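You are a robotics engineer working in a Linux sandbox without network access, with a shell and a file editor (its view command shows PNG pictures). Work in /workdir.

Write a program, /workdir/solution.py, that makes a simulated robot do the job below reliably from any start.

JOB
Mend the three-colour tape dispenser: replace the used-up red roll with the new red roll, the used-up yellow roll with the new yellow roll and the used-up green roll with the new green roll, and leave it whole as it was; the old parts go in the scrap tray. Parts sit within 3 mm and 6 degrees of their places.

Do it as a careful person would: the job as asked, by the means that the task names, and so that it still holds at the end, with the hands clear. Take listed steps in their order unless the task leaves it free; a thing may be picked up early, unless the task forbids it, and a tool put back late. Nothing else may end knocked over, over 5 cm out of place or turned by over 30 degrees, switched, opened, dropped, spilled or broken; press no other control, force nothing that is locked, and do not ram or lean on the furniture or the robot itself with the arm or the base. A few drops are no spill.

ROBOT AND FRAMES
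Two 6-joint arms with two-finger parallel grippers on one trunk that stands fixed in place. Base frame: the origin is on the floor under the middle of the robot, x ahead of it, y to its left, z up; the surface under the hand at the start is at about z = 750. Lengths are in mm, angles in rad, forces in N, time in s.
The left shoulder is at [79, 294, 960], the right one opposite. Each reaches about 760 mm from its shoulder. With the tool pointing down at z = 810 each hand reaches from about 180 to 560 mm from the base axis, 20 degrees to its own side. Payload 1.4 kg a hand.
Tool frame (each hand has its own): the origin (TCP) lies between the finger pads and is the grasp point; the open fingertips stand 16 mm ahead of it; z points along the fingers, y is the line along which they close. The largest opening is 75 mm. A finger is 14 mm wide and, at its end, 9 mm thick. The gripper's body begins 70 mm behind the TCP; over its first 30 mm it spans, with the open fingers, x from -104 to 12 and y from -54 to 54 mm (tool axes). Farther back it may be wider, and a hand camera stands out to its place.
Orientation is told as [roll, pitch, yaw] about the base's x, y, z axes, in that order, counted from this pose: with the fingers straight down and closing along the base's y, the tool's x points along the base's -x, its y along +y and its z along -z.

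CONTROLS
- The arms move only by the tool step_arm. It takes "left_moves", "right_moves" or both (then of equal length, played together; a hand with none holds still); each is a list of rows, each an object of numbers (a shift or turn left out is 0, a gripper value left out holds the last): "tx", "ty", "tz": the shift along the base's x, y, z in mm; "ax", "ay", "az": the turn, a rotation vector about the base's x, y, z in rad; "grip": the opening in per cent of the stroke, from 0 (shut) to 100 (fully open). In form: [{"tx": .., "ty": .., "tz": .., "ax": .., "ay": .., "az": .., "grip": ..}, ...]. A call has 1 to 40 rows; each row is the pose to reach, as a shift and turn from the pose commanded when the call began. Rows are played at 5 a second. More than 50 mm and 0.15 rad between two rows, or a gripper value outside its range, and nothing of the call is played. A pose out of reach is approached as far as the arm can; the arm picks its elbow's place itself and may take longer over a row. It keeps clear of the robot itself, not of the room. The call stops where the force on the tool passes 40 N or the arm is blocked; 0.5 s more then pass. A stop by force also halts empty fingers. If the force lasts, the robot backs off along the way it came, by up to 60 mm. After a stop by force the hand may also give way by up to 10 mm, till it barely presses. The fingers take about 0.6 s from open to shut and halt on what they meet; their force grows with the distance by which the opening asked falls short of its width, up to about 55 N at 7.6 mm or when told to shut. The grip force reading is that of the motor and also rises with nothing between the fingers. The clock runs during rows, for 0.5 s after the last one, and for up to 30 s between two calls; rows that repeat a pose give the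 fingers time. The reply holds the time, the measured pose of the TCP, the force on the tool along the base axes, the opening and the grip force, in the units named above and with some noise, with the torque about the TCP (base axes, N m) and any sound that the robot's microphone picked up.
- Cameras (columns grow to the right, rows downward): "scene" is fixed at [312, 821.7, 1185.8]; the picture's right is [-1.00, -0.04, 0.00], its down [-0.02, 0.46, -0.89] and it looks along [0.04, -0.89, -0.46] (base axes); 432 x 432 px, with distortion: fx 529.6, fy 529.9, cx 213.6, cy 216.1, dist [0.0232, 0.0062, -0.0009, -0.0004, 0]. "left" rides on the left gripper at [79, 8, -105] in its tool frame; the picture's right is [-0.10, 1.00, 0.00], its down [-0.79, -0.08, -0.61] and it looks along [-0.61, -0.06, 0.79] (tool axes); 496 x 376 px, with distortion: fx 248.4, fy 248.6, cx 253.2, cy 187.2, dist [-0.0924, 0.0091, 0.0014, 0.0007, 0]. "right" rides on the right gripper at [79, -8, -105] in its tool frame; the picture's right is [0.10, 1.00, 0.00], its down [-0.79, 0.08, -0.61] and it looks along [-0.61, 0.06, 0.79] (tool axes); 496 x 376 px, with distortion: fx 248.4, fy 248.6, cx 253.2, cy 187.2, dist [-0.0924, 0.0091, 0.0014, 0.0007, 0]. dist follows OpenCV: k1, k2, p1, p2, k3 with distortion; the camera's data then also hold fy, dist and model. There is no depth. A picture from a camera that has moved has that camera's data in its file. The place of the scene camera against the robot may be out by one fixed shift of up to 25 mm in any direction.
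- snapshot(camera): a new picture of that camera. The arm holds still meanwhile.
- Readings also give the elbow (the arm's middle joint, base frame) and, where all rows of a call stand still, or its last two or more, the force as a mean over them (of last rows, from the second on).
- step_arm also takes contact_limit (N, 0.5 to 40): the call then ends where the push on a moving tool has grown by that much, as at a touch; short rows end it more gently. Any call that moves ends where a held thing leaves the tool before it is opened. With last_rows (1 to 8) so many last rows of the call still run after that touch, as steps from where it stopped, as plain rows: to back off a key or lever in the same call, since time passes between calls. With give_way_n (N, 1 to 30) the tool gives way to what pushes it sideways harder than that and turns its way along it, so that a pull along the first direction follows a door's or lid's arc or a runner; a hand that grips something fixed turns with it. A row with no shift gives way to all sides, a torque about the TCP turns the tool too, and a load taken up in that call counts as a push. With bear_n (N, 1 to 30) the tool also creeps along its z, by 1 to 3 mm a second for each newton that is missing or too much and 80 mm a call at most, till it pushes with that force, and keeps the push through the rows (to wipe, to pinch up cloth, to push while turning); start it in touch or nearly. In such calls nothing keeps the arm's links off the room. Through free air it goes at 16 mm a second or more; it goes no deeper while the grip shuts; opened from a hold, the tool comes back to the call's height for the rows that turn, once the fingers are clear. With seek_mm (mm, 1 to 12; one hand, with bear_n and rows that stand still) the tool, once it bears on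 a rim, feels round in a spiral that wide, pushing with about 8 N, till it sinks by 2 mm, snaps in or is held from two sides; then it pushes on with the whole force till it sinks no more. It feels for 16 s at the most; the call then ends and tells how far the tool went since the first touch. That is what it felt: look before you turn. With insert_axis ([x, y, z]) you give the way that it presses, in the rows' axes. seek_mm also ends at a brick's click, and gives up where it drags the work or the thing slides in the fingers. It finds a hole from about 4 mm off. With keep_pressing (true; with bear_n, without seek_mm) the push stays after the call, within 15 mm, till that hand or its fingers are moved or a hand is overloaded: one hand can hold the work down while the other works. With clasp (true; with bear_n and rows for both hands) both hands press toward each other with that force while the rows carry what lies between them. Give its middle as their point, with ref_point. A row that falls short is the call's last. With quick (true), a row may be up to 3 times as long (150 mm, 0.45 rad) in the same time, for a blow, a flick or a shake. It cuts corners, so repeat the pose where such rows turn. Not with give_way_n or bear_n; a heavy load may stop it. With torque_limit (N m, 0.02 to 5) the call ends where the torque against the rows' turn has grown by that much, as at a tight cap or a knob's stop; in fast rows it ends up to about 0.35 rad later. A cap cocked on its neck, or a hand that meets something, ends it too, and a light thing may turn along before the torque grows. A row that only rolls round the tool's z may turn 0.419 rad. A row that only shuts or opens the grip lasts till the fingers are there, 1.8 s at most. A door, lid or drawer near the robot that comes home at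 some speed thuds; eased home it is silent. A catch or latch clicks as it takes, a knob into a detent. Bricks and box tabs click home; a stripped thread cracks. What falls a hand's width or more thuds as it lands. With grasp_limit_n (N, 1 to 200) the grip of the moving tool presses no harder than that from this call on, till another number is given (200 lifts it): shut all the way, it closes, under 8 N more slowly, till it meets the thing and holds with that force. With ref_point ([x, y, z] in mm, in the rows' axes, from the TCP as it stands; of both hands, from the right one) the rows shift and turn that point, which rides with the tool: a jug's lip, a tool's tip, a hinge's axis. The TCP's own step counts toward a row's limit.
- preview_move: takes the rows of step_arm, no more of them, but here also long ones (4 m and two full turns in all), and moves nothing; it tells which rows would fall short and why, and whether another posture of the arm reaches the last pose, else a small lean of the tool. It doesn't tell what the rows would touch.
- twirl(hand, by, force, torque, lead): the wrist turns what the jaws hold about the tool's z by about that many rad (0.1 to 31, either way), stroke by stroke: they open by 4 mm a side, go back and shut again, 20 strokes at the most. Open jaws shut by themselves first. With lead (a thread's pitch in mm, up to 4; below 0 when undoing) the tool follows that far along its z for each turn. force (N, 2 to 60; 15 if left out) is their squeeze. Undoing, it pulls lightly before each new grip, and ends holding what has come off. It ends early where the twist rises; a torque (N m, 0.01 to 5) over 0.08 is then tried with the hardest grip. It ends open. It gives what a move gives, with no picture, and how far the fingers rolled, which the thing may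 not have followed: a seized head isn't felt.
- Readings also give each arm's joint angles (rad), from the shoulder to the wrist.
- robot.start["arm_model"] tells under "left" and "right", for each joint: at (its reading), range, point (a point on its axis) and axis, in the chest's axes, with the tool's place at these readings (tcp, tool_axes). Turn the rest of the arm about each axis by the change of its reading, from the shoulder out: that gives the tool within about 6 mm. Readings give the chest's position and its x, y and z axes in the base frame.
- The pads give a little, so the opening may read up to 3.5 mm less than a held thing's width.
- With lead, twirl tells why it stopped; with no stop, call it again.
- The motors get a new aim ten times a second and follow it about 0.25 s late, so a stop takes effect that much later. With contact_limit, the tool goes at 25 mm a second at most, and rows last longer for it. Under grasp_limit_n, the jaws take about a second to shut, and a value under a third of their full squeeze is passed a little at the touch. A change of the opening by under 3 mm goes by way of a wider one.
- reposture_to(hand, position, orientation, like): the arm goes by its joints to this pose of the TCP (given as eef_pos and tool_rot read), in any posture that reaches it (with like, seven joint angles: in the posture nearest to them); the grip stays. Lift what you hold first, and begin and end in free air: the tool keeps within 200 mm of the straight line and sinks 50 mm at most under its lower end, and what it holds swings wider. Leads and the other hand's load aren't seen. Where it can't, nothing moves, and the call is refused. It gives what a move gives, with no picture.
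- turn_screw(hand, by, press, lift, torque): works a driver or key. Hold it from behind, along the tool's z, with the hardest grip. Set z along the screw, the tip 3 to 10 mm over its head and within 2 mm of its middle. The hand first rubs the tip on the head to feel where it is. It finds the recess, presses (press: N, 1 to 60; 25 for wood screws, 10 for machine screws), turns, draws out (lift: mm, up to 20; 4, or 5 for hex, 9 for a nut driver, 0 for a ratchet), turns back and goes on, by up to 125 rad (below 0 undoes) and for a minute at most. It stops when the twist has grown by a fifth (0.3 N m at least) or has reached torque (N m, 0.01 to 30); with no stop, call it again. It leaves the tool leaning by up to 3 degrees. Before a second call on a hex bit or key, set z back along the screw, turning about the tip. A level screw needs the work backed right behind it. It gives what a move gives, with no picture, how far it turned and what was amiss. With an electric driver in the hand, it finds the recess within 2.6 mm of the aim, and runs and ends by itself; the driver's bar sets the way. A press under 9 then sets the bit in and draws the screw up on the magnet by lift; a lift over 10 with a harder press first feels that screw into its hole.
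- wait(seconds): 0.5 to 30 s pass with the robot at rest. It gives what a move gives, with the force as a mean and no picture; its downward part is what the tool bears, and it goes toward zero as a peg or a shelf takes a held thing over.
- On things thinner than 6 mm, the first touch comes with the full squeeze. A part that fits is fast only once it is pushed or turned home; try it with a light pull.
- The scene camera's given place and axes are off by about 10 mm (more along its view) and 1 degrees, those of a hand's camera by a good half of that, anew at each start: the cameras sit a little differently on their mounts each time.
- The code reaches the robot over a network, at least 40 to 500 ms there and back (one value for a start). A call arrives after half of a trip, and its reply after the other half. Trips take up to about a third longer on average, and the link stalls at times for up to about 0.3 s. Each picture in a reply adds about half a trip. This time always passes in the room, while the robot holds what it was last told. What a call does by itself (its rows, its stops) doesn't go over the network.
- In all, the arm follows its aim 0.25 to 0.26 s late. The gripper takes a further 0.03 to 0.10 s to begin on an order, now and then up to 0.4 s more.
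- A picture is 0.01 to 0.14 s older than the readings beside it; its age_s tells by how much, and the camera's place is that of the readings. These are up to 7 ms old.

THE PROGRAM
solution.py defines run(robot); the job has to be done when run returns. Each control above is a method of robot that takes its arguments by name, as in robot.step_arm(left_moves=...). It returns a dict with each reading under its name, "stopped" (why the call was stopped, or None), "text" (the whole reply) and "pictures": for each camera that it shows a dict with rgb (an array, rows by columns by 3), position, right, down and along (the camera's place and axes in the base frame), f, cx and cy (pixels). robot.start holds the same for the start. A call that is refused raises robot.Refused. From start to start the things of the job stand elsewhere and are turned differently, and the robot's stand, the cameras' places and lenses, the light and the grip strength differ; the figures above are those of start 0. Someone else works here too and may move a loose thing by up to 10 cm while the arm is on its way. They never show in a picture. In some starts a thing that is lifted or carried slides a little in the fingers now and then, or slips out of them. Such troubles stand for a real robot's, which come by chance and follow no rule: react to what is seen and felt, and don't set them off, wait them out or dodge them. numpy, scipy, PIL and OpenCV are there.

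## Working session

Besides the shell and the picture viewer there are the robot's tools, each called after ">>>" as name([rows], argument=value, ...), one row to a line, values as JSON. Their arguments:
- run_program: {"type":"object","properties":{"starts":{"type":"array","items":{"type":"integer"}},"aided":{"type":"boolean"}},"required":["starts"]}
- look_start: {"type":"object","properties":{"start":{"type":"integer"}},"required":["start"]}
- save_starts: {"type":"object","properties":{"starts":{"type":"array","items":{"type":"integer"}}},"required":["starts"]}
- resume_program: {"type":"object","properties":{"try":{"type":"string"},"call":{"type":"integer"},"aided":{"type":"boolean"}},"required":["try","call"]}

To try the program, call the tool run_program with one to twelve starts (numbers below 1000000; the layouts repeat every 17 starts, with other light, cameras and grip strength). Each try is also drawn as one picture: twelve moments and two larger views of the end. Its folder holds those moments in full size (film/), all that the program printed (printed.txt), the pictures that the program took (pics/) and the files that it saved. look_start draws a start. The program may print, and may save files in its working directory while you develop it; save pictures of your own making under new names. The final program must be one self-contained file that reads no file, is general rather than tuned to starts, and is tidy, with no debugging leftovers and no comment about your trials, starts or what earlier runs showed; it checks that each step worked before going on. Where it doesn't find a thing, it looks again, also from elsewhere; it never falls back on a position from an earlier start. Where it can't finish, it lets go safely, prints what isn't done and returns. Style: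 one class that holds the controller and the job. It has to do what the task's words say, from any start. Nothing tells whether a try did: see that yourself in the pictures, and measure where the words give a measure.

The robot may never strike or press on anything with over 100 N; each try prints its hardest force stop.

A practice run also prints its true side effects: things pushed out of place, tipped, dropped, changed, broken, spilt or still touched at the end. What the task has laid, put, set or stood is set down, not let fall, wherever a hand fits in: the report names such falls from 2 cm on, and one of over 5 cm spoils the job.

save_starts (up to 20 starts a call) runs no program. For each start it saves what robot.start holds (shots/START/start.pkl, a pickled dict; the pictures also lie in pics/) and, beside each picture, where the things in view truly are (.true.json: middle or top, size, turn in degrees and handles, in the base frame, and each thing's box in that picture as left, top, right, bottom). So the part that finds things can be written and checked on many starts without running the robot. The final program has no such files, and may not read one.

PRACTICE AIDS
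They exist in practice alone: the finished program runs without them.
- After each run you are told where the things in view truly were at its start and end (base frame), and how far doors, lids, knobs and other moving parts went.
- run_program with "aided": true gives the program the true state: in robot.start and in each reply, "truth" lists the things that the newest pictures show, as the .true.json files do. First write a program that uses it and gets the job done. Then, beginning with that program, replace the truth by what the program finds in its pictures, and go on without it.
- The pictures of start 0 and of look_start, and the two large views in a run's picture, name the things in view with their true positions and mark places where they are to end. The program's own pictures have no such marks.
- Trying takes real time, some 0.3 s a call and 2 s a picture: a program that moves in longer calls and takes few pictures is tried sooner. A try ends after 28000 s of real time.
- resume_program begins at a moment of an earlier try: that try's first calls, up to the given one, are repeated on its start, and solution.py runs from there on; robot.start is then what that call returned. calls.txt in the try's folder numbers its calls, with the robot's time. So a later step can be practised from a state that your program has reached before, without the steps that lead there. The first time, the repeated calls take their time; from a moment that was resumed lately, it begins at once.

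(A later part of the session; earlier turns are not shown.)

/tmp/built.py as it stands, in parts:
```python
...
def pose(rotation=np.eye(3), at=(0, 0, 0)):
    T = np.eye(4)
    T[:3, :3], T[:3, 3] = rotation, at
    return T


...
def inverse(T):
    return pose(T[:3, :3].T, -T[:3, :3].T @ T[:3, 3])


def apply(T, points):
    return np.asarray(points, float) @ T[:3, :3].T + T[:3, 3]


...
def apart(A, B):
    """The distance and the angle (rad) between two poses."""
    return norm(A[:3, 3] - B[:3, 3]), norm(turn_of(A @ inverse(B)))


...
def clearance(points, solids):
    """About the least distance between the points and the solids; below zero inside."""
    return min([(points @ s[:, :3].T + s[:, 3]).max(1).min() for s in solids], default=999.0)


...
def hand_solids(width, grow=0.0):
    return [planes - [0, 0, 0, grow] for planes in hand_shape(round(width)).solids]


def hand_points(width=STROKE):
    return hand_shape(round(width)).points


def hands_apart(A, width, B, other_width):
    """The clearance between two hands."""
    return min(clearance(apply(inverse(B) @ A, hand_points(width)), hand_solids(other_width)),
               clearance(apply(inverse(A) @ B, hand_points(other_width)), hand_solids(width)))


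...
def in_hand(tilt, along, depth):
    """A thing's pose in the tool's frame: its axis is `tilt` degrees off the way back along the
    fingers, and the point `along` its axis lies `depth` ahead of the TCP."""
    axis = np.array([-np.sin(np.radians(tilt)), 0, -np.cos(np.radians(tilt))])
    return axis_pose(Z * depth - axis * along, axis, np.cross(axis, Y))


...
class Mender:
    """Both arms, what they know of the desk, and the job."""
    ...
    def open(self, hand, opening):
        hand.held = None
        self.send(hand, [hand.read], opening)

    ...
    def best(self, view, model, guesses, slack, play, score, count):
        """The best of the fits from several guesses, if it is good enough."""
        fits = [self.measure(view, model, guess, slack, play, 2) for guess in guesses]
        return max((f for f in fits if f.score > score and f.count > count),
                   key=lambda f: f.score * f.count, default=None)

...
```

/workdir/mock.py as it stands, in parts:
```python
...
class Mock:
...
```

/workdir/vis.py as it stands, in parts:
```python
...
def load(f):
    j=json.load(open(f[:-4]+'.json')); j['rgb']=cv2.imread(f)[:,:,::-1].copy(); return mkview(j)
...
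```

```bash
cd /workdir && ./S 023 90
```

```text
023_start0 ['[383 t606] DONE', '[383 t606] cpu 115.06180544200001'] collar +-++ inspect ['0.95 1.2mm 2.7deg', '0.99 1.0mm 1.8deg', '0.84 0.9mm 1.9deg']
   thread red                |[60 t121] settle left 0 calls err [5. 0.3 5.1] 0.6deg True
   thread red                |[64 t129] approach right to 29 err [1.7 0.8 4.4] q3 0.83
   pick right new red roll   |[85 t154] !! step_arm stopped in row 6 (right hand): the held thing left the tool; the commanded pose is now the measured one ['stopped in row 6 (righ
   pick right new red roll   |[85 t154] RECOVER the right arm stopped: stopped in row 6 (right hand): the held thing left the tool; the commanded pose is now the measured one
   search new red roll       |[90 t160] == search new red roll
   search new red roll       |[92 t162] spot v92 new red roll FOUND [565.2 -44.3 760.2] ax[ -2 -1 100] sp 15.0 0.73/123 paint 0.89
   meet right                |[103 t184] settle right 0 calls err [ 2.2 3.4 10.3] 2.2deg True
   search new yellow roll    |[148 t244] == search new yellow roll
   search new yellow roll    |[150 t246] spot v150 new yellow roll FOUND [ 272.6 -298.5 759.8] ax[ 2 1 100] sp None 1.00/127 paint 0.99
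   scrap yellow              |[187 t306] measure v187 0.00/0 [520.3 351.8 770. ] ax[100 9 -2] off [-0. -0. 0.] 0.0deg
   scrap yellow              |[187 t306] spot v187 used-up red roll none None
   scrap green               |[296 t476] settle left 0 calls err [ 0.4 5.2 -5.2] 1.3deg True
   thread green              |[307 t493] held spindle of the green roll 1.00/52 [-2.2 0.6 32.7] ax[-23 0 -97] was [ 0.6 -0. 27.5] ax[-29 0 -96] w 28.8
   meet right                |[338 t531] measure v338 0.00/0 [328.6 108.8 905.6] ax[-35 -33 87] off [-0. -0. -0.] 0.0deg
   meet right                |[341 t534] !! step_arm None ['left hand out of reach, approached as far as the arm can: row 1 (row 1: the arm would meet the other arm; short by 4.0 m
   meet right                |[342 t535] !! step_arm None ['left hand out of reach, approached as far as the arm can: row 1 (row 1: the arm would meet the other arm; short by 4.0 m
   meet right                |[342 t535] approach left to 0 err [ 2.3 12.7 5.7] q3 2.13
   meet right                |[343 t536] !! step_arm None ['left hand out of reach, approached as far as the arm can: row 2 (row 2: the arm would meet the other arm; short by 6.0 m
   meet right                |[344 t537] !! step_arm None ['left hand out of reach, approached as far as the arm can: row 2 (row 2: the arm would meet the other arm; short by 5.0 m
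   meet right                |[344 t537] settle left 2 calls err [ 2.3 12.7 5.7] 0.2deg False
023_start1 ['[385 t630] UNFINISHED', '[385 t630] cpu 99.92026568'] collar -+++ inspect ['0.99 0.9mm 2.3deg', '0.98 1.0mm 1.9deg']
   pick right new red roll   |[84 t167] settle right 0 calls err [3.3 1.5 7.2] 0.5deg True
   meet right                |[99 t188] measure v99 0.00/0 [324.9 29.9 905.7] ax[-77 0 64] off [-0.9 -2.7 0.6] 0.0deg
   meet right                |[103 t192] !! step_arm None ['left hand out of reach, approached as far as the arm can: row 2 (row 2: the arm would meet the other arm; short by 5.0 m
   meet right                |[103 t192] approach left to 0 err [4.2 5.6 3.9] q3 1.90
   meet right                |[104 t193] !! step_arm None ['left hand out of reach, approached as far as the arm can: row 2 (row 2: the arm would meet the other arm; short by 6.0 m
   meet right                |[105 t194] !! step_arm None ['left hand out of reach, approached as far as the arm can: row 2 (row 2: the arm would meet the other arm; short by 5.0 m
   meet right                |[105 t194] settle left 2 calls err [4.2 5.6 3.9] 0.4deg False
   meet right                |[109 t201] held new red roll 0.73/103 [ 3.2 -0.7 20.5] ax[ 91 5 -41] was [ 5.2 -0. 14.9] ax[ 92 0 -40] w 51.7
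   seat red                  |[134 t238] approach left to 0 err [ 0. -1.8 6. ] q3 1.78
   scrap yellow              |[169 t302] measure v169 0.00/0 [460.4 134.3 768.6] ax[-87 49 3] off [ 0. -0. 0.] 0.0deg
   scrap yellow              |[169 t302] spot v169 used-up red roll none None
   meet right                |[208 t358] measure v208 0.00/0 [328.7 107.2 897.8] ax[-33 -36 87] off [ 0. 0. -0.] 0.0deg
   meet right                |[211 t361] !! step_arm None ['left hand out of reach, approached as far as the arm can: row 2 (row 2: the arm would meet the other arm; short by 5.0 m
   meet right                |[212 t362] !! step_arm None ['left hand out of reach, approached as far as the arm can: row 1 (row 1: the arm would meet the other arm; short by 4.0 m
   meet right                |[212 t362] approach left to 0 err [1.3 9.6 4.5] q3 2.17
   meet right                |[213 t363] !! step_arm None ['left hand out of reach, approached as far as the arm can: row 2 (row 2: the arm would meet the other arm; short by 5.0 m
   meet right                |[214 t364] !! step_arm None ['left hand out of reach, approached as far as the arm can: row 2 (row 2: the arm would meet the other arm; short by 5.0 m
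   meet right                |[214 t364] settle left 2 calls err [1.2 9.6 4.5] 0.1deg False
   seat yellow               |[233 t398] settle left 0 calls err [-2.1 -2.5 7.2] 1.7deg True
   seat yellow               |[244 t407] approach left to 0 err [ 0.2 -2. 4.2] q3 1.45
   pick right new green roll |[313 t520] shut right for 54.0 w 57.6 False other moved 
   pick right new green roll |[313 t520] RECOVER the right hand closed to 57.6 mm at the new green roll
   pick right new green roll |[328 t543] shut right for 54.0 w 57.4 False other moved 
   pick right new green roll |[328 t543] RECOVER the right hand closed to 57.4 mm at the new green roll
   pick right new green roll |[342 t566] shut right for 54.0 w 56.7 False other moved 
   pick right new green roll |[342 t566] RECOVER the right hand closed to 56.7 mm at the new green roll
   pick right new green roll |[355 t586] shut right for 54.0 w 56.3 False other moved 
   pick right new green roll |[355 t586] RECOVER the right hand closed to 56.3 mm at the new green roll
   pick right new green roll |[371 t611] shut right for 54.0 w 55.4 False other moved 
   pick right new green roll |[371 t611] RECOVER the right hand closed to 55.4 mm at the new green roll
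   pick right new green roll |[382 t625] approach right to 0 err [11.5 -2.8 9.2] q3 2.41
   pick right new green roll |[385 t630] settle right 3 calls err [11.4 -2.9 7.5] 2.7deg False
   pick right new green roll |[385 t630] RECOVER something keeps the right hand from the new green roll
   pick right new green roll |[385 t630] ABORT too many recoveries
023_start3 ['[384 t648] DONE', '[384 t648] cpu 101.40735045800001'] collar +++ inspect ['0.94 0.6mm 2.4deg', '0.95 1.7mm 2.3deg', '0.99 1.0mm 2.7deg']
   scrap red                 |[52 t126] settle right 0 calls err [ 2.3 -2.7 6.3] 0.7deg True
   meet right                |[94 t190] measure v94 0.00/0 [329.5 109. 905.3] ax[-26 -41 88] off [ 0. 0. -0.] 0.0deg
   meet right                |[97 t195] !! step_arm None ['left hand out of reach, approached as far as the arm can: row 1 (row 1: the arm would meet the other arm; short by 5.0 mm
   meet right                |[98 t196] !! step_arm None ['left hand out of reach, approached as far as the arm can: row 1 (row 1: the arm would meet the other arm; short by 4.0 mm
   meet right                |[98 t196] approach left to 0 err [ 1.3 11.7 7.3] q3 2.19
   meet right                |[99 t197] !! step_arm None ['left hand out of reach, approached as far as the arm can: row 2 (row 2: the arm would meet the other arm; short by 6.0 mm
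   meet right                |[100 t198] !! step_arm None ['left hand out of reach, approached as far as the arm can: row 1 (row 1: the arm would meet the other arm; short by 3.0 m
   meet right                |[100 t198] settle left 2 calls err [ 1.3 11.7 7.3] 0.2deg False
   seat red                  |[120 t232] settle left 0 calls err [-0.6 -4.4 6.1] 1.9deg True
   set_aside left            |[147 t267] == set_aside left
   set_aside left            |[148 t271] settle left 0 calls err [ 0.7 -1. 8.5] 0.7deg True
   pick left used-up yellow r|[156 t283] settle left 0 calls err [ 3.8 -2.5 7.8] 0.7deg True
   scrap yellow              |[189 t341] measure v189 0.00/0 [453.9 354.4 768.5] ax[-100 8 3] off [ 0. -0. 0.] 0.0deg
   scrap yellow              |[189 t341] spot v189 used-up red roll none None
   meet right                |[230 t406] measure v230 0.00/0 [330.5 107.7 901.8] ax[-34 -34 88] off [ 0. 0. -0.] 0.0deg
   meet right                |[234 t412] !! step_arm None ['left hand out of reach, approached as far as the arm can: row 2 (row 2: the arm would meet the other arm; short by 5.0 m
   meet right                |[234 t412] approach left to 0 err [0.6 4.8 2.6] q3 2.15
   meet right                |[235 t413] !! step_arm None ['left hand out of reach, approached as far as the arm can: row 2 (row 2: the arm would meet the other arm; short by 6.0 m
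   meet right                |[236 t414] !! step_arm None ['left hand out of reach, approached as far as the arm can: row 2 (row 2: the arm would meet the other arm; short by 4.0 m
   meet right                |[236 t414] settle left 2 calls err [0.6 4.8 2.6] 0.2deg False
   seat yellow               |[253 t446] settle right 0 calls err [4.7 0.6 5.8] 0.8deg True
   meet right                |[344 t590] measure v344 0.00/0 [328.8 107.3 902. ] ax[-34 -36 87] off [ 0. 0. -0.] 0.0deg
   meet right                |[348 t595] !! step_arm None ['left hand out of reach, approached as far as the arm can: row 1 (row 1: the arm would meet the other arm; short by 3.0 m
   meet right                |[349 t596] !! step_arm None ['left hand out of reach, approached as far as the arm can: row 2 (row 2: the arm would meet the other arm; short by 4.0 m
   meet right                |[350 t597] !! step_arm None ['left hand out of reach, approached as far as the arm can: row 2 (row 2: the arm would meet the other arm; short by 3.0 m
   meet right                |[350 t597] settle left 2 calls err [0.8 3.9 1.6] 0.4deg False
023_start8 ['[360 t703] DONE', '[360 t703] cpu 102.180964523'] collar +++ inspect ['0.95 1.8mm 2.3deg', '0.99 0.5mm 0.8deg', '0.94 1.0mm 2.5deg']
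   thread red                |[66 t173] held spindle of the red roll 0.94/50 [ 0.8 0.4 35.3] ax[-30 0 -95] was [ 1.6 -0. 28.3] ax[-29 0 -96] w 28.5
   pick right new red roll   |[79 t194] settle right 0 calls err [ 2.8 -0.5 6.5] 0.6deg True
   meet right                |[98 t225] measure v98 0.00/0 [328.8 108.2 902.1] ax[-33 -33 88] off [ 0. 0. -0.] 0.0deg
   inspect new red roll      |[136 t294] settle left 0 calls err [ 6.1 -0.6 4. ] 0.6deg True
   scrap yellow              |[167 t357] measure v167 0.00/0 [425.5 206.6 773.4] ax[-99 12 2] off [ 0. -0. 0.] 0.0deg
   scrap yellow              |[167 t357] spot v167 used-up red roll none [315.2 82.6 819.5] ax[-36 -93 4] sp None 0.30/27 paint 0.76
   seat yellow               |[228 t468] settle left 0 calls err [-4.2 -1. 6.4] 1.6deg True
   seat yellow               |[239 t481] approach left to 0 err [ 4.3 -4. 12.7] q3 1.44
   seat yellow               |[241 t485] settle left 2 calls err [-2.1 -2.1 -2.2] 1.2deg False
   seat yellow               |[244 t490] !! step_arm None ["left hand out of reach, approached as far as the arm can: row 1 (row 1: the arm can't take that pose from this posture; 
   search new green roll     |[247 t497] == search new green roll
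   search new green roll     |[249 t499] spot v249 new green roll FOUND [ 296.5 -371. 758.7] ax[ 0 1 100] sp None 0.89/147 paint 0.82
023_start10 ['[137 t283] UNFINISHED', '[137 t283] cpu 64.408044347'] collar -+ inspect []
   meet left                 |[38 t92] approach right to 26 err [-2.6 -1.9 -4.1] q3 2.29
   thread red                |[72 t149] measure v72 0.42/67 [226.6 -46.9 759.7] ax[ 1 0 100] off [2.3 1.4 2. ] 0.3deg
   thread red                |[72 t149] spot v72 new red roll none None
   thread red                |[72 t149] RECOVER the new red roll is not where it was
   search new red roll       |[76 t155] == search new red roll
   search new red roll       |[79 t162] spot v79 new red roll FOUND [225. -49.4 758.8] ax[ 1 2 100] sp None 0.84/163 paint 0.97
   search new red roll       |[82 t172] measure v82 0.47/75 [224.6 -46.7 760.2] ax[ 0 0 100] off [-0.4 2.7 1.4] 0.2deg
   search new red roll       |[82 t172] spot v82 new red roll none None
   search new red roll       |[82 t172] RECOVER the new red roll is not where it was
   search new red roll       |[85 t177] == search new red roll
   search new red roll       |[88 t184] spot v88 new red roll FOUND [224.4 -48.9 758.7] ax[ 1 2 100] sp None 0.84/162 paint 0.98
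   search new red roll       |[89 t190] settle left 0 calls err [ 7.1 -1.6 -0. ] 0.5deg True
   search new red roll       |[91 t194] measure v91 0.50/84 [225. -46.8 760.4] ax[ 0 0 100] off [0.6 2.1 1.7] 0.2deg
   search new red roll       |[91 t194] spot v91 new red roll none [232.9 -48.4 775.7] ax[-100 3 3] sp None 0.30/53 paint 0.64
   search new red roll       |[91 t194] RECOVER the new red roll is not where it was
   search new red roll       |[94 t200] == search new red roll
   search new red roll       |[97 t207] spot v97 new red roll FOUND [224. -48.7 758.8] ax[ 1 1 100] sp None 0.84/162 paint 0.97
   search new red roll       |[103 t220] measure v103 0.31/44 [224.3 -47.6 759.9] ax[ 0 0 100] off [-1.1 -0.3 -0.2] 0.3deg
   search new red roll       |[103 t220] spot v103 new red roll none None
   search new red roll       |[103 t220] RECOVER the new red roll is not where it was
   search new red roll       |[107 t226] == search new red roll
   search new red roll       |[110 t234] spot v110 new red roll FOUND [223.4 -48.6 758.8] ax[ 1 1 100] sp None 0.84/163 paint 0.98
   search new red roll       |[111 t240] settle left 0 calls err [ 6.6 -2.4 2.4] 0.4deg True
   search new red roll       |[113 t244] measure v113 0.58/90 [224.8 -47.1 759.8] ax[ 0 0 100] off [1.4 1.5 1. ] 0.3deg
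   search new red roll       |[113 t244] spot v113 new red roll none [229.9 -47.8 778. ] ax[-100 -4 2] sp None 0.35/55 paint 0.65
   search new red roll       |[113 t244] RECOVER the new red roll is not where it was
   set_aside right           |[116 t248] == set_aside right
   set_aside right           |[119 t257] settle right 1 calls err [ 5.8 -4.9 8.5] 2.9deg True
   put_down right            |[122 t261] !! step_arm stopped in row 5 (right hand): the force on the tool passed its limit at 43 N (the readings are from after the stop); the comma
   set_aside right           |[122 t261] == set_aside right
   put_down right            |[126 t266] !! step_arm stopped in row 6 (right hand): the force on the tool passed its limit at 43 N (the readings are from after the stop); the comma
   pick left used-up yellow r|[127 t269] settle right 0 calls err [-0. -2.5 -8.6] 0.3deg True
   pick left used-up yellow r|[137 t283] settle left 3 calls err [-0.2 1.7 -3.2] 0.4deg False
   pick left used-up yellow r|[137 t283] RECOVER something keeps the left hand from the used-up yellow roll
   pick left used-up yellow r|[137 t283] ABORT too many recoveries
023_start13 ['[362 t701] DONE', '[362 t701] cpu 110.94062685899999'] collar +++ inspect ['0.93 2.5mm 2.7deg', '0.68 2.0mm 1.6deg', '0.84 0.7mm 2.9deg']
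   meet right                |[95 t210] measure v95 0.00/0 [330.3 104.6 905.6] ax[-34 -35 87] off [ 0. 0. -0.] 0.0deg
   scrap yellow              |[165 t343] spot v165 used-up red roll none [356.6 244.5 762.5] ax[-29 33 90] sp None 0.55/17 paint 0.57
   meet right                |[205 t414] measure v205 0.00/0 [329.3 104.5 901.2] ax[-35 -33 88] off [ 0. 0. -0.] 0.0deg
   meet right                |[316 t619] measure v316 0.00/0 [332.6 109. 905.5] ax[-76 -1 65] off [ 0. 0. -0.] 0.0deg
   meet right                |[319 t624] !! step_arm None ['left hand out of reach, approached as far as the arm can: row 2 (row 2: the arm would meet the other arm; short by 5.0 m
   meet right                |[320 t625] !! step_arm None ['left hand out of reach, approached as far as the arm can: row 1 (row 1: the arm would meet the other arm; short by 4.0 m
   meet right                |[320 t625] approach left to 0 err [ 2.5 10.1 4.2] q3 2.10
   meet right                |[321 t626] !! step_arm None ['left hand out of reach, approached as far as the arm can: row 2 (row 2: the arm would meet the other arm; short by 5.0 m
   meet right                |[322 t627] !! step_arm None ['left hand out of reach, approached as far as the arm can: row 2 (row 2: the arm would meet the other arm; short by 6.0 m
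   meet right                |[322 t627] settle left 2 calls err [ 2.5 10.1 4.2] 0.5deg False
   seat green                |[355 t687] approach left to 0 err [0. 0.2 5.4] q3 1.24
```

```bash
cd /workdir && grep -h "meeting" runs/023_start{0,1,3,8,13}/log.txt | cut -c1-220 | head -50; cat > t_guard.py <<'E'
from mock import *
import glob
rows=[]
for d in sorted(glob.glob('runs/0[12][0-9]_start*')):
    if not os.path.exists(d+'/calls.pkl'): continue
    s=int(d.split('start')[-1])
    for i,(k,kw,r) in enumerate(pickle.load(open(d+'/calls.pkl','rb'))):
        if k!='step_arm': continue
        T={h:pose(Rotation.from_euler('xyz',r[h+'_tool_rot']).as_matrix()@DOWN,r[h+'_eef_pos']) for h in SIDE}
        if apart(T['left'],T['right'])[0]<120:
            rows.append((d,i+1,'meet the other' in r['text'],T['left'],T['right'],r['left_gripper_width'],r['right_gripper_width'],r['text']))
pickle.dump(rows,open('/tmp/guard.pkl','wb'))
print(len(rows),sum(r[2] for r in rows))
for r in rows:
    if r[2]:
        rel=inverse(r[4])@r[3]
        print(r[0][5:],r[1],rel[:3,3],'x',(rel[:3,0]*100).round(),'z',(rel[:3,2]*100).round(),'apart %.1f'%hands_apart(r[3],r[5],r[4],r[6]))
E
python3 t_guard.py
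```

```text
[32 t72]   meeting ('[330. -50. 905.] ax[ 47 -81  34]', 'room 4.8 grip', '[ 4.9 -0.  29. ] ax[-52   0 -86]', 'q', array([ 0.8,  0.3,  2. ,  0.2,  1.1, -0.1]), array([0.2, 0.3, 2.2, 0.3, 0.6, 0.8]))
[102 t178]   meeting ('[330. -50. 905.] ax[ 24 -91  34]', 'room 6.6 grip', '[1.6 0.  7.9] ax[-82   0  57]', 'q', array([ 0.3,  0.2,  2.4, -0.2,  0.6,  0.9]), array([ 0.7,  0.3,  2. ,  0. ,  0.9, -0.3]))
[118 t202]   meeting ('[326.7 -48.1 915. ] ax[ 26 -90  36]', 'room 15.8 grip', '[ 5.4 -0.  33.7] ax[-29   0 -96]', 'q', array([ 0.7,  0.2,  2.1,  0. ,  0.9, -0.3]), array([0.2, 0.3, 2.2, 0.4, 0.6, 1. ]))
[163 t265]   meeting ('[330. -50. 905.] ax[ 38 -66  64]', 'room 5.4 grip', '[ 3.9  0.  28.6] ax[-41   0 -91]', 'q', array([ 0.9,  0.1,  2.4, -0.5,  1.4, -0.1]), array([0.3, 0.2, 2.1, 0.5, 0.8, 0.3]))
[219 t349]   meeting ('[ 330. -130.  905.] ax[ 24 -91  34]', 'room 6.1 grip', '[ 1.6 -0.   7.9] ax[-82   0  57]', 'q', array([0. , 0.2, 2.3, 0.4, 0.5, 0.7]), array([ 0.7,  0.6,  1.6,  0.2,  0.6, -0.1]))
[234 t375]   meeting ('[330. -50. 905.] ax[ 24 -91  34]', 'room 15.6 grip', '[ 5.4 -0.  33.7] ax[-29   0 -96]', 'q', array([ 0.6,  0.4,  1.9,  0.2,  0.6, -0.3]), array([0.2, 0.3, 2.1, 0.5, 0.6, 1.1]))
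[277 t439]   meeting ('[330. -50. 905.] ax[ 20 -74  64]', 'room 5.3 grip', '[ 2.8  0.  28.1] ax[-29   0 -96]', 'q', array([ 0.7,  0.2,  2.4, -0.4,  1.1, -0.3]), array([0.3, 0.1, 2.2, 0.3, 0.8, 0.4]))
[331 t518]   meeting ('[330. 110. 905.] ax[-35 -35  87]', 'room 5.9 grip', '[0.9 0.  8.6] ax[ 92   0 -39]', 'q', array([1.1, 0.4, 1.8, 0.4, 2.1, 1.3]), array([0.1, 0.2, 2.2, 0.7, 0.8, 1.3]))
[348 t546]   meeting ('[329.4 105.7 901.8] ax[-35 -33  88]', 'room 6.4 grip', '[ 5.4 -0.  33.7] ax[-29   0 -96]', 'q', array([0.1, 0.2, 2.2, 0.7, 0.8, 1.3]), array([ 1. ,  0.3,  1.7,  0.6,  1.4, -1.5]))
[34 t84]   meeting ('[330. 110. 905.] ax[  0 -50  87]', 'room 4.2 grip', '[ 2.8 -0.  28.1] ax[-29   0 -96]', 'q', array([0.2, 0.3, 1.9, 1. , 0.9, 1.5]), array([0.9, 0.4, 1.6, 0.6, 1.5, 1.4]))
[92 t175]   meeting ('[330.  30. 905.] ax[-77   0  64]', 'room 6.8 grip', '[0.9 0.  8.6] ax[ 92   0 -39]', 'q', array([ 1.1,  0.2,  2.1,  0.3,  1.9, -1.5]), array([0.4, 0.4, 1.9, 0.7, 0.9, 0.9]))
[109 t201]   meeting ('[326.5  28.8 900.1] ax[-76   1  65]', 'room 8.5 grip', '[ 5.4 -0.  33.7] ax[-29   0 -96]', 'q', array([0.4, 0.4, 1.9, 0.7, 0.9, 0.9]), array([ 1.2,  0.2,  2.1,  0.4,  2.1, -1.2]))
[149 t263]   meeting ('[330.  30. 905.] ax[-25 -43  87]', 'room 4.5 grip', '[ 2.8  0.  28.1] ax[-29   0 -96]', 'q', array([0.4, 0.5, 1.7, 1. , 0.9, 1.4]), array([0.9, 0.1, 2. , 0.5, 1.8, 1.5]))
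[200 t342]   meeting ('[330. 110. 905.] ax[-35 -35  87]', 'room 6.3 grip', '[0.9 0.  8.6] ax[ 92   0 -39]', 'q', array([1.1, 0.4, 1.8, 0.4, 2.1, 1.3]), array([0.1, 0.2, 2.2, 0.7, 0.8, 1.3]))
[218 t370]   meeting ('[329.6 107.3 899.1] ax[-34 -37  87]', 'room 6.7 grip', '[ 5.4  0.  33.7] ax[-29   0 -96]', 'q', array([0.1, 0.2, 2.2, 0.7, 0.8, 1.3]), array([1.1, 0.3, 1.7, 0.6, 2. , 1.6]))
[262 t436]   meeting ('[330. 110. 905.] ax[  0 -50  87]', 'room 4.5 grip', '[ 3.9  0.  28.6] ax[-41   0 -91]', 'q', array([0.2, 0.3, 1.9, 1. , 0.9, 1.5]), array([0.9, 0.4, 1.6, 0.6, 1.7, 1.4]))
[33 t87]   meeting ('[400. 110. 905.] ax[-13 -48  87]', 'room 4.0 grip', '[ 2.8 -0.  28.1] ax[-29   0 -96]', 'q', array([0.1, 0.5, 1.7, 1. , 1. , 1.4]), array([0.8, 0.5, 1.5, 0.6, 1.6, 1.3]))
[86 t175]   meeting ('[330. 110. 905.] ax[-25 -43  87]', 'room 6.9 grip', '[0.9 0.  8.6] ax[ 92   0 -39]', 'q', array([1.1, 0.4, 1.8, 0.3, 2. , 1.3]), array([0.2, 0.2, 2.2, 0.6, 0.9, 1.5]))
[104 t204]   meeting ('[329.8 110.2 905. ] ax[-26 -40  88]', 'room 7.2 grip', '[ 5.4  0.  33.7] ax[-29   0 -96]', 'q', array([0.1, 0.2, 2.2, 0.7, 0.9, 1.4]), array([1. , 0.4, 1.7, 0.6, 1.9, 1.6]))
[166 t294]   meeting ('[400. 110. 905.] ax[-13 -48  87]', 'room 6.0 grip', '[ 2.8  0.  28.1] ax[-29   0 -96]', 'q', array([0.1, 0.5, 1.7, 1. , 0.9, 1.4]), array([0.8, 0.5, 1.5, 0.6, 1.6, 1.2]))
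[223 t393]   meeting ('[330. 110. 905.] ax[-35 -35  87]', 'room 6.0 grip', '[0.9 0.  8.6] ax[ 92   0 -39]', 'q', array([1.1, 0.4, 1.8, 0.4, 2.1, 1.3]), array([0.1, 0.2, 2.2, 0.7, 0.8, 1.3]))
[240 t423]   meeting ('[331.3 108.2 904.1] ax[-34 -34  88]', 'room 7.3 grip', '[ 5.4  0.  33.7] ax[-29   0 -96]', 'q', array([0.1, 0.2, 2.2, 0.7, 0.8, 1.3]), array([1.1, 0.3, 1.7, 0.5, 2. , 1.3]))
[281 t486]   meeting ('[400. 110. 905.] ax[-13 -48  87]', 'room 5.5 grip', '[ 2.8  0.  28.1] ax[-29   0 -96]', 'q', array([0.1, 0.5, 1.7, 1. , 0.9, 1.4]), array([0.8, 0.5, 1.5, 0.6, 1.6, 1.2]))
[337 t576]   meeting ('[330. 110. 905.] ax[-35 -35  87]', 'room 6.8 grip', '[0.9 0.  8.6] ax[ 92   0 -39]', 'q', array([1.1, 0.4, 1.8, 0.4, 2.1, 1.3]), array([0.1, 0.2, 2.2, 0.7, 0.8, 1.3]))
[354 t603]   meeting ('[329.3 107.8 903.5] ax[-32 -35  88]', 'room 4.4 grip', '[ 5.4  0.  33.7] ax[-29   0 -96]', 'q', array([0.1, 0.2, 2.2, 0.7, 0.8, 1.4]), array([1.1, 0.3, 1.7, 0.5, 2. , 1.3]))
[36 t105]   meeting ('[330. 110. 905.] ax[  0 -50  87]', 'room 3.3 grip', '[ 2.8  0.  28.1] ax[-29   0 -96]', 'q', array([0.2, 0.3, 1.9, 1. , 1. , 1.5]), array([0.9, 0.4, 1.6, 0.6, 1.5, 1.3]))
[90 t208]   meeting ('[330. 110. 905.] ax[-35 -35  87]', 'room 6.3 grip', '[0.9 0.  8.6] ax[ 92   0 -39]', 'q', array([1.1, 0.4, 1.8, 0.4, 2.1, 1.3]), array([0.1, 0.2, 2.2, 0.7, 0.8, 1.3]))
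[106 t242]   meeting ('[329.8 109.2 903.9] ax[-32 -34  88]', 'room 4.0 grip', '[ 5.4  0.  33.7] ax[-29   0 -96]', 'q', array([0.1, 0.2, 2.2, 0.6, 0.8, 1.3]), array([1.1, 0.3, 1.7, 0.5, 2. , 1.3]))
[146 t311]   meeting ('[330. 110. 905.] ax[-35 -35  87]', 'room 4.0 grip', '[ 1.5  0.  27.3] ax[-16   0 -99]', 'q', array([0.2, 0.4, 1.9, 1. , 0.9, 1.1]), array([1. , 0.4, 1.7, 0.5, 1.8, 1.4]))
[198 t409]   meeting ('[330.  30. 905.] ax[-74 -20  64]', 'room 7.0 grip', '[-1.  -0.   9.3] ax[ 96   0 -28]', 'q', array([ 1.1,  0.2,  2.2,  0. ,  1.9, -1.5]), array([0.4, 0.3, 2. , 0.6, 0.9, 1.1]))
[213 t435]   meeting ('[328.7  27.  904.2] ax[-73 -20  65]', 'room 6.1 grip', '[ 5.4  0.  33.7] ax[-29   0 -96]', 'q', array([0.4, 0.4, 2. , 0.6, 0.9, 1.1]), array([ 1.1,  0.1,  2.3,  0.1,  1.9, -1.3]))
[259 t520]   meeting ('[330. 110. 905.] ax[-35 -35  87]', 'room 3.8 grip', '[ 1.5  0.  27.3] ax[-16   0 -99]', 'q', array([0.2, 0.4, 1.9, 1. , 0.9, 1.1]), array([1. , 0.4, 1.7, 0.5, 1.8, 1.4]))
[313 t621]   meeting ('[330. 110. 905.] ax[-35 -35  87]', 'room 6.8 grip', '[0.9 0.  8.6] ax[ 92   0 -39]', 'q', array([1.1, 0.4, 1.8, 0.4, 2.1, 1.3]), array([0.1, 0.2, 2.2, 0.7, 0.8, 1.3]))
[329 t650]   meeting ('[332.3 107.4 897.7] ax[-29 -37  88]', 'room 1.9 grip', '[ 5.4  0.  33.7] ax[-29   0 -96]', 'q', array([0.2, 0.3, 2.2, 0.6, 0.8, 1.4]), array([1. , 0.3, 1.8, 0.5, 1.9, 1.2]))
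[36 t103]   meeting ('[330. 110. 905.] ax[ 47 -81  34]', 'room 6.2 grip', '[ 3.9  0.  28.6] ax[-41   0 -91]', 'q', array([ 0.3, -0. ,  2.3,  0.4,  0.9, -0.5]), array([ 0.6,  0.5,  1.9, -0. ,  0.7,  1.1]))
[88 t195]   meeting ('[330. 110. 905.] ax[-35 -35  87]', 'room 5.9 grip', '[0.9 0.  8.6] ax[ 92   0 -39]', 'q', array([1.1, 0.4, 1.8, 0.4, 2.1, 1.3]), array([0.1, 0.2, 2.2, 0.7, 0.8, 1.3]))
[103 t224]   meeting ('[329.5 105.6 905.1] ax[-34 -35  87]', 'room 1.5 grip', '[ 5.4  0.  33.7] ax[-29   0 -96]', 'q', array([0.2, 0.2, 2.2, 0.6, 0.8, 1.4]), array([1.1, 0.3, 1.8, 0.5, 2. , 1.2]))
[144 t297]   meeting ('[330. 110. 905.] ax[ 47 -81  34]', 'room 5.8 grip', '[ 3.9  0.  28.6] ax[-41   0 -91]', 'q', array([ 0.3, -0. ,  2.3,  0.4,  0.9, -0.5]), array([ 0.6,  0.5,  1.9, -0. ,  0.7,  1.1]))
[197 t394]   meeting ('[330. 110. 905.] ax[-35 -35  87]', 'room 6.4 grip', '[0.9 0.  8.6] ax[ 92   0 -39]', 'q', array([1.1, 0.4, 1.8, 0.4, 2.1, 1.3]), array([0.1, 0.2, 2.2, 0.7, 0.8, 1.3]))
[214 t428]   meeting ('[328.7 105.5 903.7] ax[-35 -34  88]', 'room 1.9 grip', '[ 5.4  0.  33.7] ax[-29   0 -96]', 'q', array([0.2, 0.2, 2.2, 0.6, 0.8, 1.4]), array([1.1, 0.3, 1.8, 0.5, 2. , 1.3]))
[255 t502]   meeting ('[330. 110. 905.] ax[ 47 -81  34]', 'room 4.7 grip', '[ 3.9  0.  28.6] ax[-41   0 -91]', 'q', array([ 0.3,  0. ,  2.2,  0.5,  0.9, -0.5]), array([ 0.6,  0.5,  1.9, -0. ,  0.7,  1.1]))
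[309 t602]   meeting ('[330. 110. 905.] ax[-77   0  64]', 'room 6.7 grip', '[0.9 0.  8.6] ax[ 92   0 -39]', 'q', array([ 1.2,  0.5,  1.6,  0.6,  2. , -1.6]), array([0.1, 0.3, 2.2, 0.5, 0.7, 0.8]))
[326 t635]   meeting ('[333. 107. 902.] ax[-75  -2  66]', 'room 6.6 grip', '[ 5.4  0.  33.7] ax[-29   0 -96]', 'q', array([0.1, 0.3, 2.1, 0.6, 0.7, 0.8]), array([ 1.3,  0.5,  1.7,  0.5,  2.1, -1.2]))
827 25
023_start0 341 [ 2.4 23.   2.4] x [-34. -42. -84.] z [ 18. -91.  38.] apart 9.1
023_start0 342 [ 2.4 23.   2.4] x [-34. -42. -84.] z [ 18. -91.  38.] apart 9.1
023_start0 343 [ 2.4 23.   2.4] x [-34. -42. -84.] z [ 19. -91.  38.] apart 9.1
023_start0 344 [ 2.4 22.9  2.5] x [-34. -42. -84.] z [ 19. -91.  38.] apart 9.1
023_start1 103 [ -2.5 -15.3  -3.8] x [-42.  42. -80.] z [19. 91. 38.] apart 8.1
023_start1 104 [ -2.5 -15.3  -3.7] x [-42.  42. -80.] z [19. 91. 38.] apart 8.1
023_start1 105 [ -2.5 -15.3  -3.7] x [-42.  42. -80.] z [19. 91. 38.] apart 8.1
023_start1 211 [ 2.7 12.8  2.2] x [-29. -39. -87.] z [ 11. -92.  38.] apart 4.8
023_start1 212 [ 2.7 12.8  2.2] x [-29. -39. -87.] z [ 11. -92.  38.] apart 4.8
023_start1 213 [ 2.7 12.8  2.2] x [-29. -39. -87.] z [ 11. -92.  38.] apart 4.7
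023_start1 214 [ 2.7 12.8  2.2] x [-29. -39. -87.] z [ 11. -92.  38.] apart 4.7
023_start13 319 [ -0.9 -15.7   3.6] x [-32.  36. -88.] z [10. 93. 34.] apart 7.4
023_start13 320 [ -0.9 -15.6   3.6] x [-32.  36. -88.] z [10. 93. 34.] apart 7.6
023_start13 321 [ -0.9 -15.6   3.6] x [-32.  36. -88.] z [10. 93. 34.] apart 7.6
023_start13 322 [ -0.9 -15.6   3.7] x [-32.  36. -88.] z [10. 93. 34.] apart 7.6
023_start3 97 [-1.  25.4 -1.8] x [-32. -41. -86.] z [ 12. -91.  39.] apart 5.7
023_start3 98 [-1.  25.4 -1.8] x [-32. -41. -86.] z [ 12. -91.  39.] apart 5.7
023_start3 99 [-1.  25.5 -1.9] x [-32. -41. -86.] z [ 12. -91.  39.] apart 5.6
023_start3 100 [-1.1 25.5 -1.8] x [-32. -41. -86.] z [ 12. -91.  39.] apart 5.7
023_start3 234 [ 1.4 17.3 -0.8] x [-30. -40. -86.] z [ 20. -91.  36.] apart 4.7
023_start3 235 [ 1.4 17.3 -0.8] x [-30. -40. -86.] z [ 20. -91.  36.] apart 4.7
023_start3 236 [ 1.4 17.3 -0.8] x [-30. -40. -86.] z [ 20. -91.  36.] apart 4.7
023_start3 348 [ 1.1 16.3  0.2] x [-30. -40. -87.] z [ 20. -91.  35.] apart 5.3
023_start3 349 [ 1.2 16.4  0.3] x [-30. -40. -87.] z [ 20. -91.  35.] apart 5.3
023_start3 350 [ 1.2 16.4  0.3] x [-30. -40. -87.] z [ 20. -91.  35.] apart 5.3
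```

```bash
cd /workdir && cat > t_pairs.py <<'E'
from mock import *
def parts(A,w,B,v):
    f=999;b=999
    for (P,wp),(Q,wq) in (((A,w),(B,v)),((B,v),(A,w))):
        pts=apply(inverse(Q)@P,hand_points(wp));S=hand_solids(wq)
        f=min(f,clearance(pts,S[:2]));b=min(b,clearance(pts,S[2:]))
    return f,b
m=Mender(Mock(0));print(np.degrees(m.left.arm.range).round())
for lt,al in((106,-2),(113,-1),(119,0),(125,2),(131,3),(-67,-1)):
    o=f'{lt:4}'
    for rt in (38,31,24,17,9,0,-9,-18):
        own=inverse(in_hand(rt,0,12));best=None
        for k,T in enumerate(ROLLED@inverse(in_hand(lt,al,9))):
            if abs(T[:3,1]@own[:3,1])<.5:
                f,b=np.min([parts(own,53,T,54+s) for s in(0,14)],0)
                sc=min(f,b-12,8)
                if best is None or sc>best[0]: best=sc,f,b,k*5
        o+=f' |{rt:3}: f{best[1]:3.0f} b{best[2]:3.0f} {best[3]:3}'
    print(o)
import pickle
rows=pickle.load(open('/tmp/guard.pkl','rb'))
ok=sorted((parts(r[3],r[5],r[4],r[6])[::-1],r[0][5:],r[1]) for r in rows if not r[2])
print([(round(a[0][0],1),a[1],a[2]) for a in ok[:25]])
print([round(parts(r[3],r[5],r[4],r[6])[1],1) for r in rows if r[2]])
print([ (round(a,1)) for a in sorted(parts(r[3],r[5],r[4],r[6])[0] for r in rows)[:20]])
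print([r[7] for r in rows if r[2]][0])
E
python3 t_pairs.py; python3 t_plan.py
```

```text
[[-148.  173.]
 [ -88.  118.]
 [   2.  175.]
 [ -88.   88.]
 [   2.  178.]
 [-118.  118.]]
 106 | 38: f -4 b 17 260 | 31: f -1 b 10  90 | 24: f  2 b 13  95 | 17: f  2 b 16 260 |  9: f -0 b 18 255 |  0: f -2 b 19 275 | -9: f -4 b 20 295 |-18: f -4 b 21 295
 113 | 38: f -0 b 11  85 | 31: f  2 b 16  90 | 24: f  5 b 17  90 | 17: f  4 b 23 100 |  9: f  3 b 24 250 |  0: f -2 b 27 270 | -9: f -2 b 20 270 |-18: f -4 b 25  75
 119 | 38: f  2 b 15  85 | 31: f  6 b 17  85 | 24: f  6 b 23  90 | 17: f  5 b 26  95 |  9: f  5 b 32 250 |  0: f  2 b 17 120 | -9: f -2 b 26  95 |-18: f -2 b 20  95
 125 | 38: f  6 b 16  80 | 31: f  6 b 19 280 | 24: f  8 b 26  90 | 17: f  7 b 31  95 |  9: f  5 b 37 105 |  0: f  4 b 28 120 | -9: f -2 b 16 120 |-18: f -4 b 33 280
 131 | 38: f  6 b 19  70 | 31: f  8 b 25  80 | 24: f  8 b 32  90 | 17: f  8 b 38  95 |  9: f  6 b 45 105 |  0: f  6 b 39 115 | -9: f  1 b 22 120 |-18: f -4 b 29 105
 -67 | 38: f  6 b  5 110 | 31: f  6 b  7 105 | 24: f  5 b 10 100 | 17: f  3 b 12  95 |  9: f  0 b 13  95 |  0: f -0 b 14 270 | -9: f -4 b 18 250 |-18: f -4 b 23 120
[(np.float64(-8.0), '023_start1', 40), (np.float64(-6.2), '023_start1', 269), (np.float64(-6.0), '023_start1', 41), (np.float64(-5.5), '023_start1', 272), (np.float64(-4.9), '023_start1', 268), (np.float64(-4.9), '023_start1', 44), (np.float64(-4.0), '023_start1', 43), (np.float64(-3.9), '023_start1', 278), (np.float64(-3.5), '023_start10', 40), (np.float64(-3.4), '023_start1', 271), (np.float64(-3.3), '023_start1', 155), (np.float64(-3.2), '022_start4', 164), (np.float64(-3.2), '022_start4', 41), (np.float64(-3.1), '022_start4', 165), (np.float64(-3.0), '022_start4', 297), (np.float64(-2.9), '022_start4', 295), (np.float64(-2.8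), '023_start1', 277), (np.float64(-2.7), '023_start1', 156), (np.float64(-2.6), '023_start10', 41), (np.float64(-2.1), '022_start4', 161), (np.float64(-2.0), '022_start4', 46), (np.float64(-1.8), '023_start1', 273), (np.float64(-1.7), '022_start4', 44), (np.float64(-1.6), '022_start4', 54), (np.float64(-1.6), '023_start10', 37)]
[np.float64(15.7), np.float64(15.8), np.float64(15.6), np.float64(15.6), np.float64(11.2), np.float64(11.3), np.float64(11.3), np.float64(17.4), np.float64(17.4), np.float64(17.4), np.float64(17.4), np.float64(17.4), np.float64(17.3), np.float64(17.3), np.float64(17.2), np.float64(22.5), np.float64(22.5), np.float64(22.6), np.float64(22.6), np.float64(14.9), np.float64(14.9), np.float64(14.9), np.float64(14.3), np.float64(14.3), np.float64(14.3)]
[np.float64(-5.2), np.float64(-5.2), np.float64(-5.0), np.float64(-4.9), np.float64(-4.9), np.float64(-4.9), np.float64(-4.8), np.float64(-4.8), np.float64(-4.8), np.float64(-4.7), np.float64(-4.6), np.float64(-4.6), np.float64(-4.5), np.float64(-4.4), np.float64(-4.3), np.float64(-4.3), np.float64(-4.3), np.float64(-4.3), np.float64(-4.2), np.float64(-4.1)]
t: 534.0
left_eef_pos: [330.2, 124.6, 914.7]
left_tool_rot: [-0.298, 0.691, 1.037]
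left_force: [0.3, 0.7, -1.0]
left_moment: [0.05, 0.01, -0.02]
left_gripper_width: 67.6
left_gripper_force: 0.2
left_joint angles: [0.115, 0.239, 0.0, 2.129, 0.745, 0.827, 1.271]
left_elbow: [143.8, 291.5, 1218.3]
left hand out of reach, approached as far as the arm can: row 1 (row 1: the arm would meet the other arm; short by 4.0 mm and 0.0 rad)
right_eef_pos: [325.9, 102.5, 908.7]
right_tool_rot: [0.499, -0.598, -0.51]
right_force: [-0.5, -1.3, -0.5]
right_moment: [-0.05, 0.0, 0.03]
right_gripper_width: 52.4
right_gripper_force: 15.9
right_joint angles: [1.086, 0.407, 0.0, 1.751, 0.412, 2.103, 1.279]
right_elbow: [117.2, -190.9, 1200.6]
left joints allow a turn about the tool's z of: [2.618, -0.698]
chest position: [0.1, 0.0, 960.1]
chest axes: [[1.0, 0.0, 0.0], [0.0, 1.0, 0.0], [0.0, 0.0, 1.0]]
 0 | 113/  0 r5 e1.7 113/  0 r5  24 e0.8  24 t 52,  0 | 113/  0 r5 e1.8 113/  0 r5  24 e2.6  24 t-52,  0 | 113/  0 r5 e1.8 113/  0 r5  24 e2.2  24 t  0,  0 7s
 1 | -67/  0 r3 e1.7 -67/  0 r5  24 e1.8  24 t 52,  0 | -67/  0 r3 e1.4 -67/  0 r5  24 e2.5  24 t-52,  0 | -67/  0 r3 e1.1 -67/  0 r5  24 e2.3  24 t  0,  0 6s
 2 | -67/  0 r3 e2.4 -67/  0 r5  24 e2.2  24 t 52,  0 | -67/  0 r3 e2.2 -67/  0 r5  24 e2.4  24 t-52,  0 | -67/  0 r3 e2.0 -67/  0 r5  24 e2.5  24 t  0,  0 6s
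 3 | -67/  0 r3 e2.2 -67/  0 r5  24 e2.2  24 t 52,  0 | -67/  0 r3 e2.1 -67/  0 r5  38 e0.8  38 t-52,  0 | -67/  0 r3 e1.9 -67/  0 r5  24 e2.0  24 t  0,  0 6s
 4 | -67/  0 r3 e1.6 -67/  0 r5  24 e1.6  24 t 52,  0 | -67/  0 r3 e1.4 -67/  0 r5  24 e2.4  24 t-26,  0 | -67/  0 r3 e1.2 -67/  0 r5  24 e2.4  24 t-52, 26 5s
 5 | 113/  0 r5 e1.9 113/  0 r5  24 e2.6  24 t 52,  0 | 113/  0 r5 e2.0 113/  0 r5  24 e1.8  24 t-26, 26 | 113/  0 r5 e2.0 113/  0 r5  24 e2.2  24 t-26,-26 5s
 6 | -67/  0 r3 e1.9 -67/  0 r5  -9 e2.3  -9 t 52,  0 | -67/  0 r3 e1.7 -67/  0 r5  24 e2.5  24 t-26,  0 | -67/  0 r3 e1.3 -67/  0 r5  24 e2.1  24 t 26, 26 6s
 7 | 113/  0 r5 e1.4 113/  0 r5  24 e1.6  24 t 52,  0 | 113/  0 r5 e1.5 113/  0 r5  24 e2.0  24 t-52,  0 | 113/  0 r5 e1.5 113/  0 r5  24 e2.5  24 t  0,  0 6s
 8 | -67/  0 r3 e1.8 -67/  0 r5  24 e1.5  24 t 52,  0 | -67/  0 r3 e1.6 -67/  0 r5  24 e2.6  24 t-26,  0 | -67/  0 r3 e1.3 -67/  0 r5  24 e2.6  24 t-52,-26 6s
 9 | -67/  0 r3 e1.6 -67/  0 r5  24 e1.6  24 t 52,  0 | -67/  0 r3 e1.5 -67/  0 r5  24 e2.1  24 t-52,  0 | -67/  0 r3 e1.3 -67/  0 r5  31 e0.9  31 t  0,  0 6s
10 | -67/  0 r3 e1.0 -67/  0 r5   9 e2.2  -9 t 26,  0 | -55/  0 r4 e1.0 -61/  5 r5  -9 e2.4  -9 t 52,-26 | -61/ 20 r3 e1.0 -55/ 10 r4  24 e2.0  24 t  0, 26 7s
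11 | -67/  0 r3 e1.4 -67/  0 r5  24 e2.3  24 t 52,  0 | -67/  0 r3 e1.3 -67/  0 r5  31 e0.9  31 t-52,  0 | -67/  0 r3 e1.1 -67/  0 r5  24 e2.0  24 t  0,  0 7s
12 | 113/  0 r5 e1.9 113/  0 r5  24 e2.6  -9 t 52,  0 | 113/  0 r5 e1.8 113/  0 r5  24 e2.0  24 t-52,  0 | -67/  0 r3 e1.9 -67/  0 r5  24 e2.6  24 t  0,  0 7s
13 | 113/  0 r5 e1.2 113/  0 r5  24 e1.9  24 t 52,  0 | 113/  0 r5 e1.2 113/  0 r5  24 e2.5  24 t-52,  0 | 113/  0 r5 e1.0 -67/  0 r5  24 e2.6  24 t  0,  0 10s
14 | -67/  0 r3 e1.5 -67/  0 r5  24 e2.2  24 t 52,  0 | -67/  0 r3 e1.1 -67/  0 r5  24 e1.9  24 t-52,  0 | -55/  0 r4 e1.1 -61/  0 r5  24 e1.8  24 t  0,  0 10s
15 | -67/  0 r3 e1.3 -67/  0 r5  24 e1.9  24 t 26,  0 | -67/  0 r3 e1.0 -67/  0 r5  24 e2.4  24 t-52,  0 | -55/  0 r4 e1.1 -61/  0 r5  24 e1.8  24 t  0, 26 9s
16 | -67/  0 r3 e1.9 -67/  0 r5  24 e1.6  24 t 52,  0 | -67/  0 r3 e1.9 -67/  0 r5  24 e2.4  24 t-26,-26 | -67/  0 r3 e1.8 -67/  0 r5  24 e2.4  24 t-26, 26 11s
```

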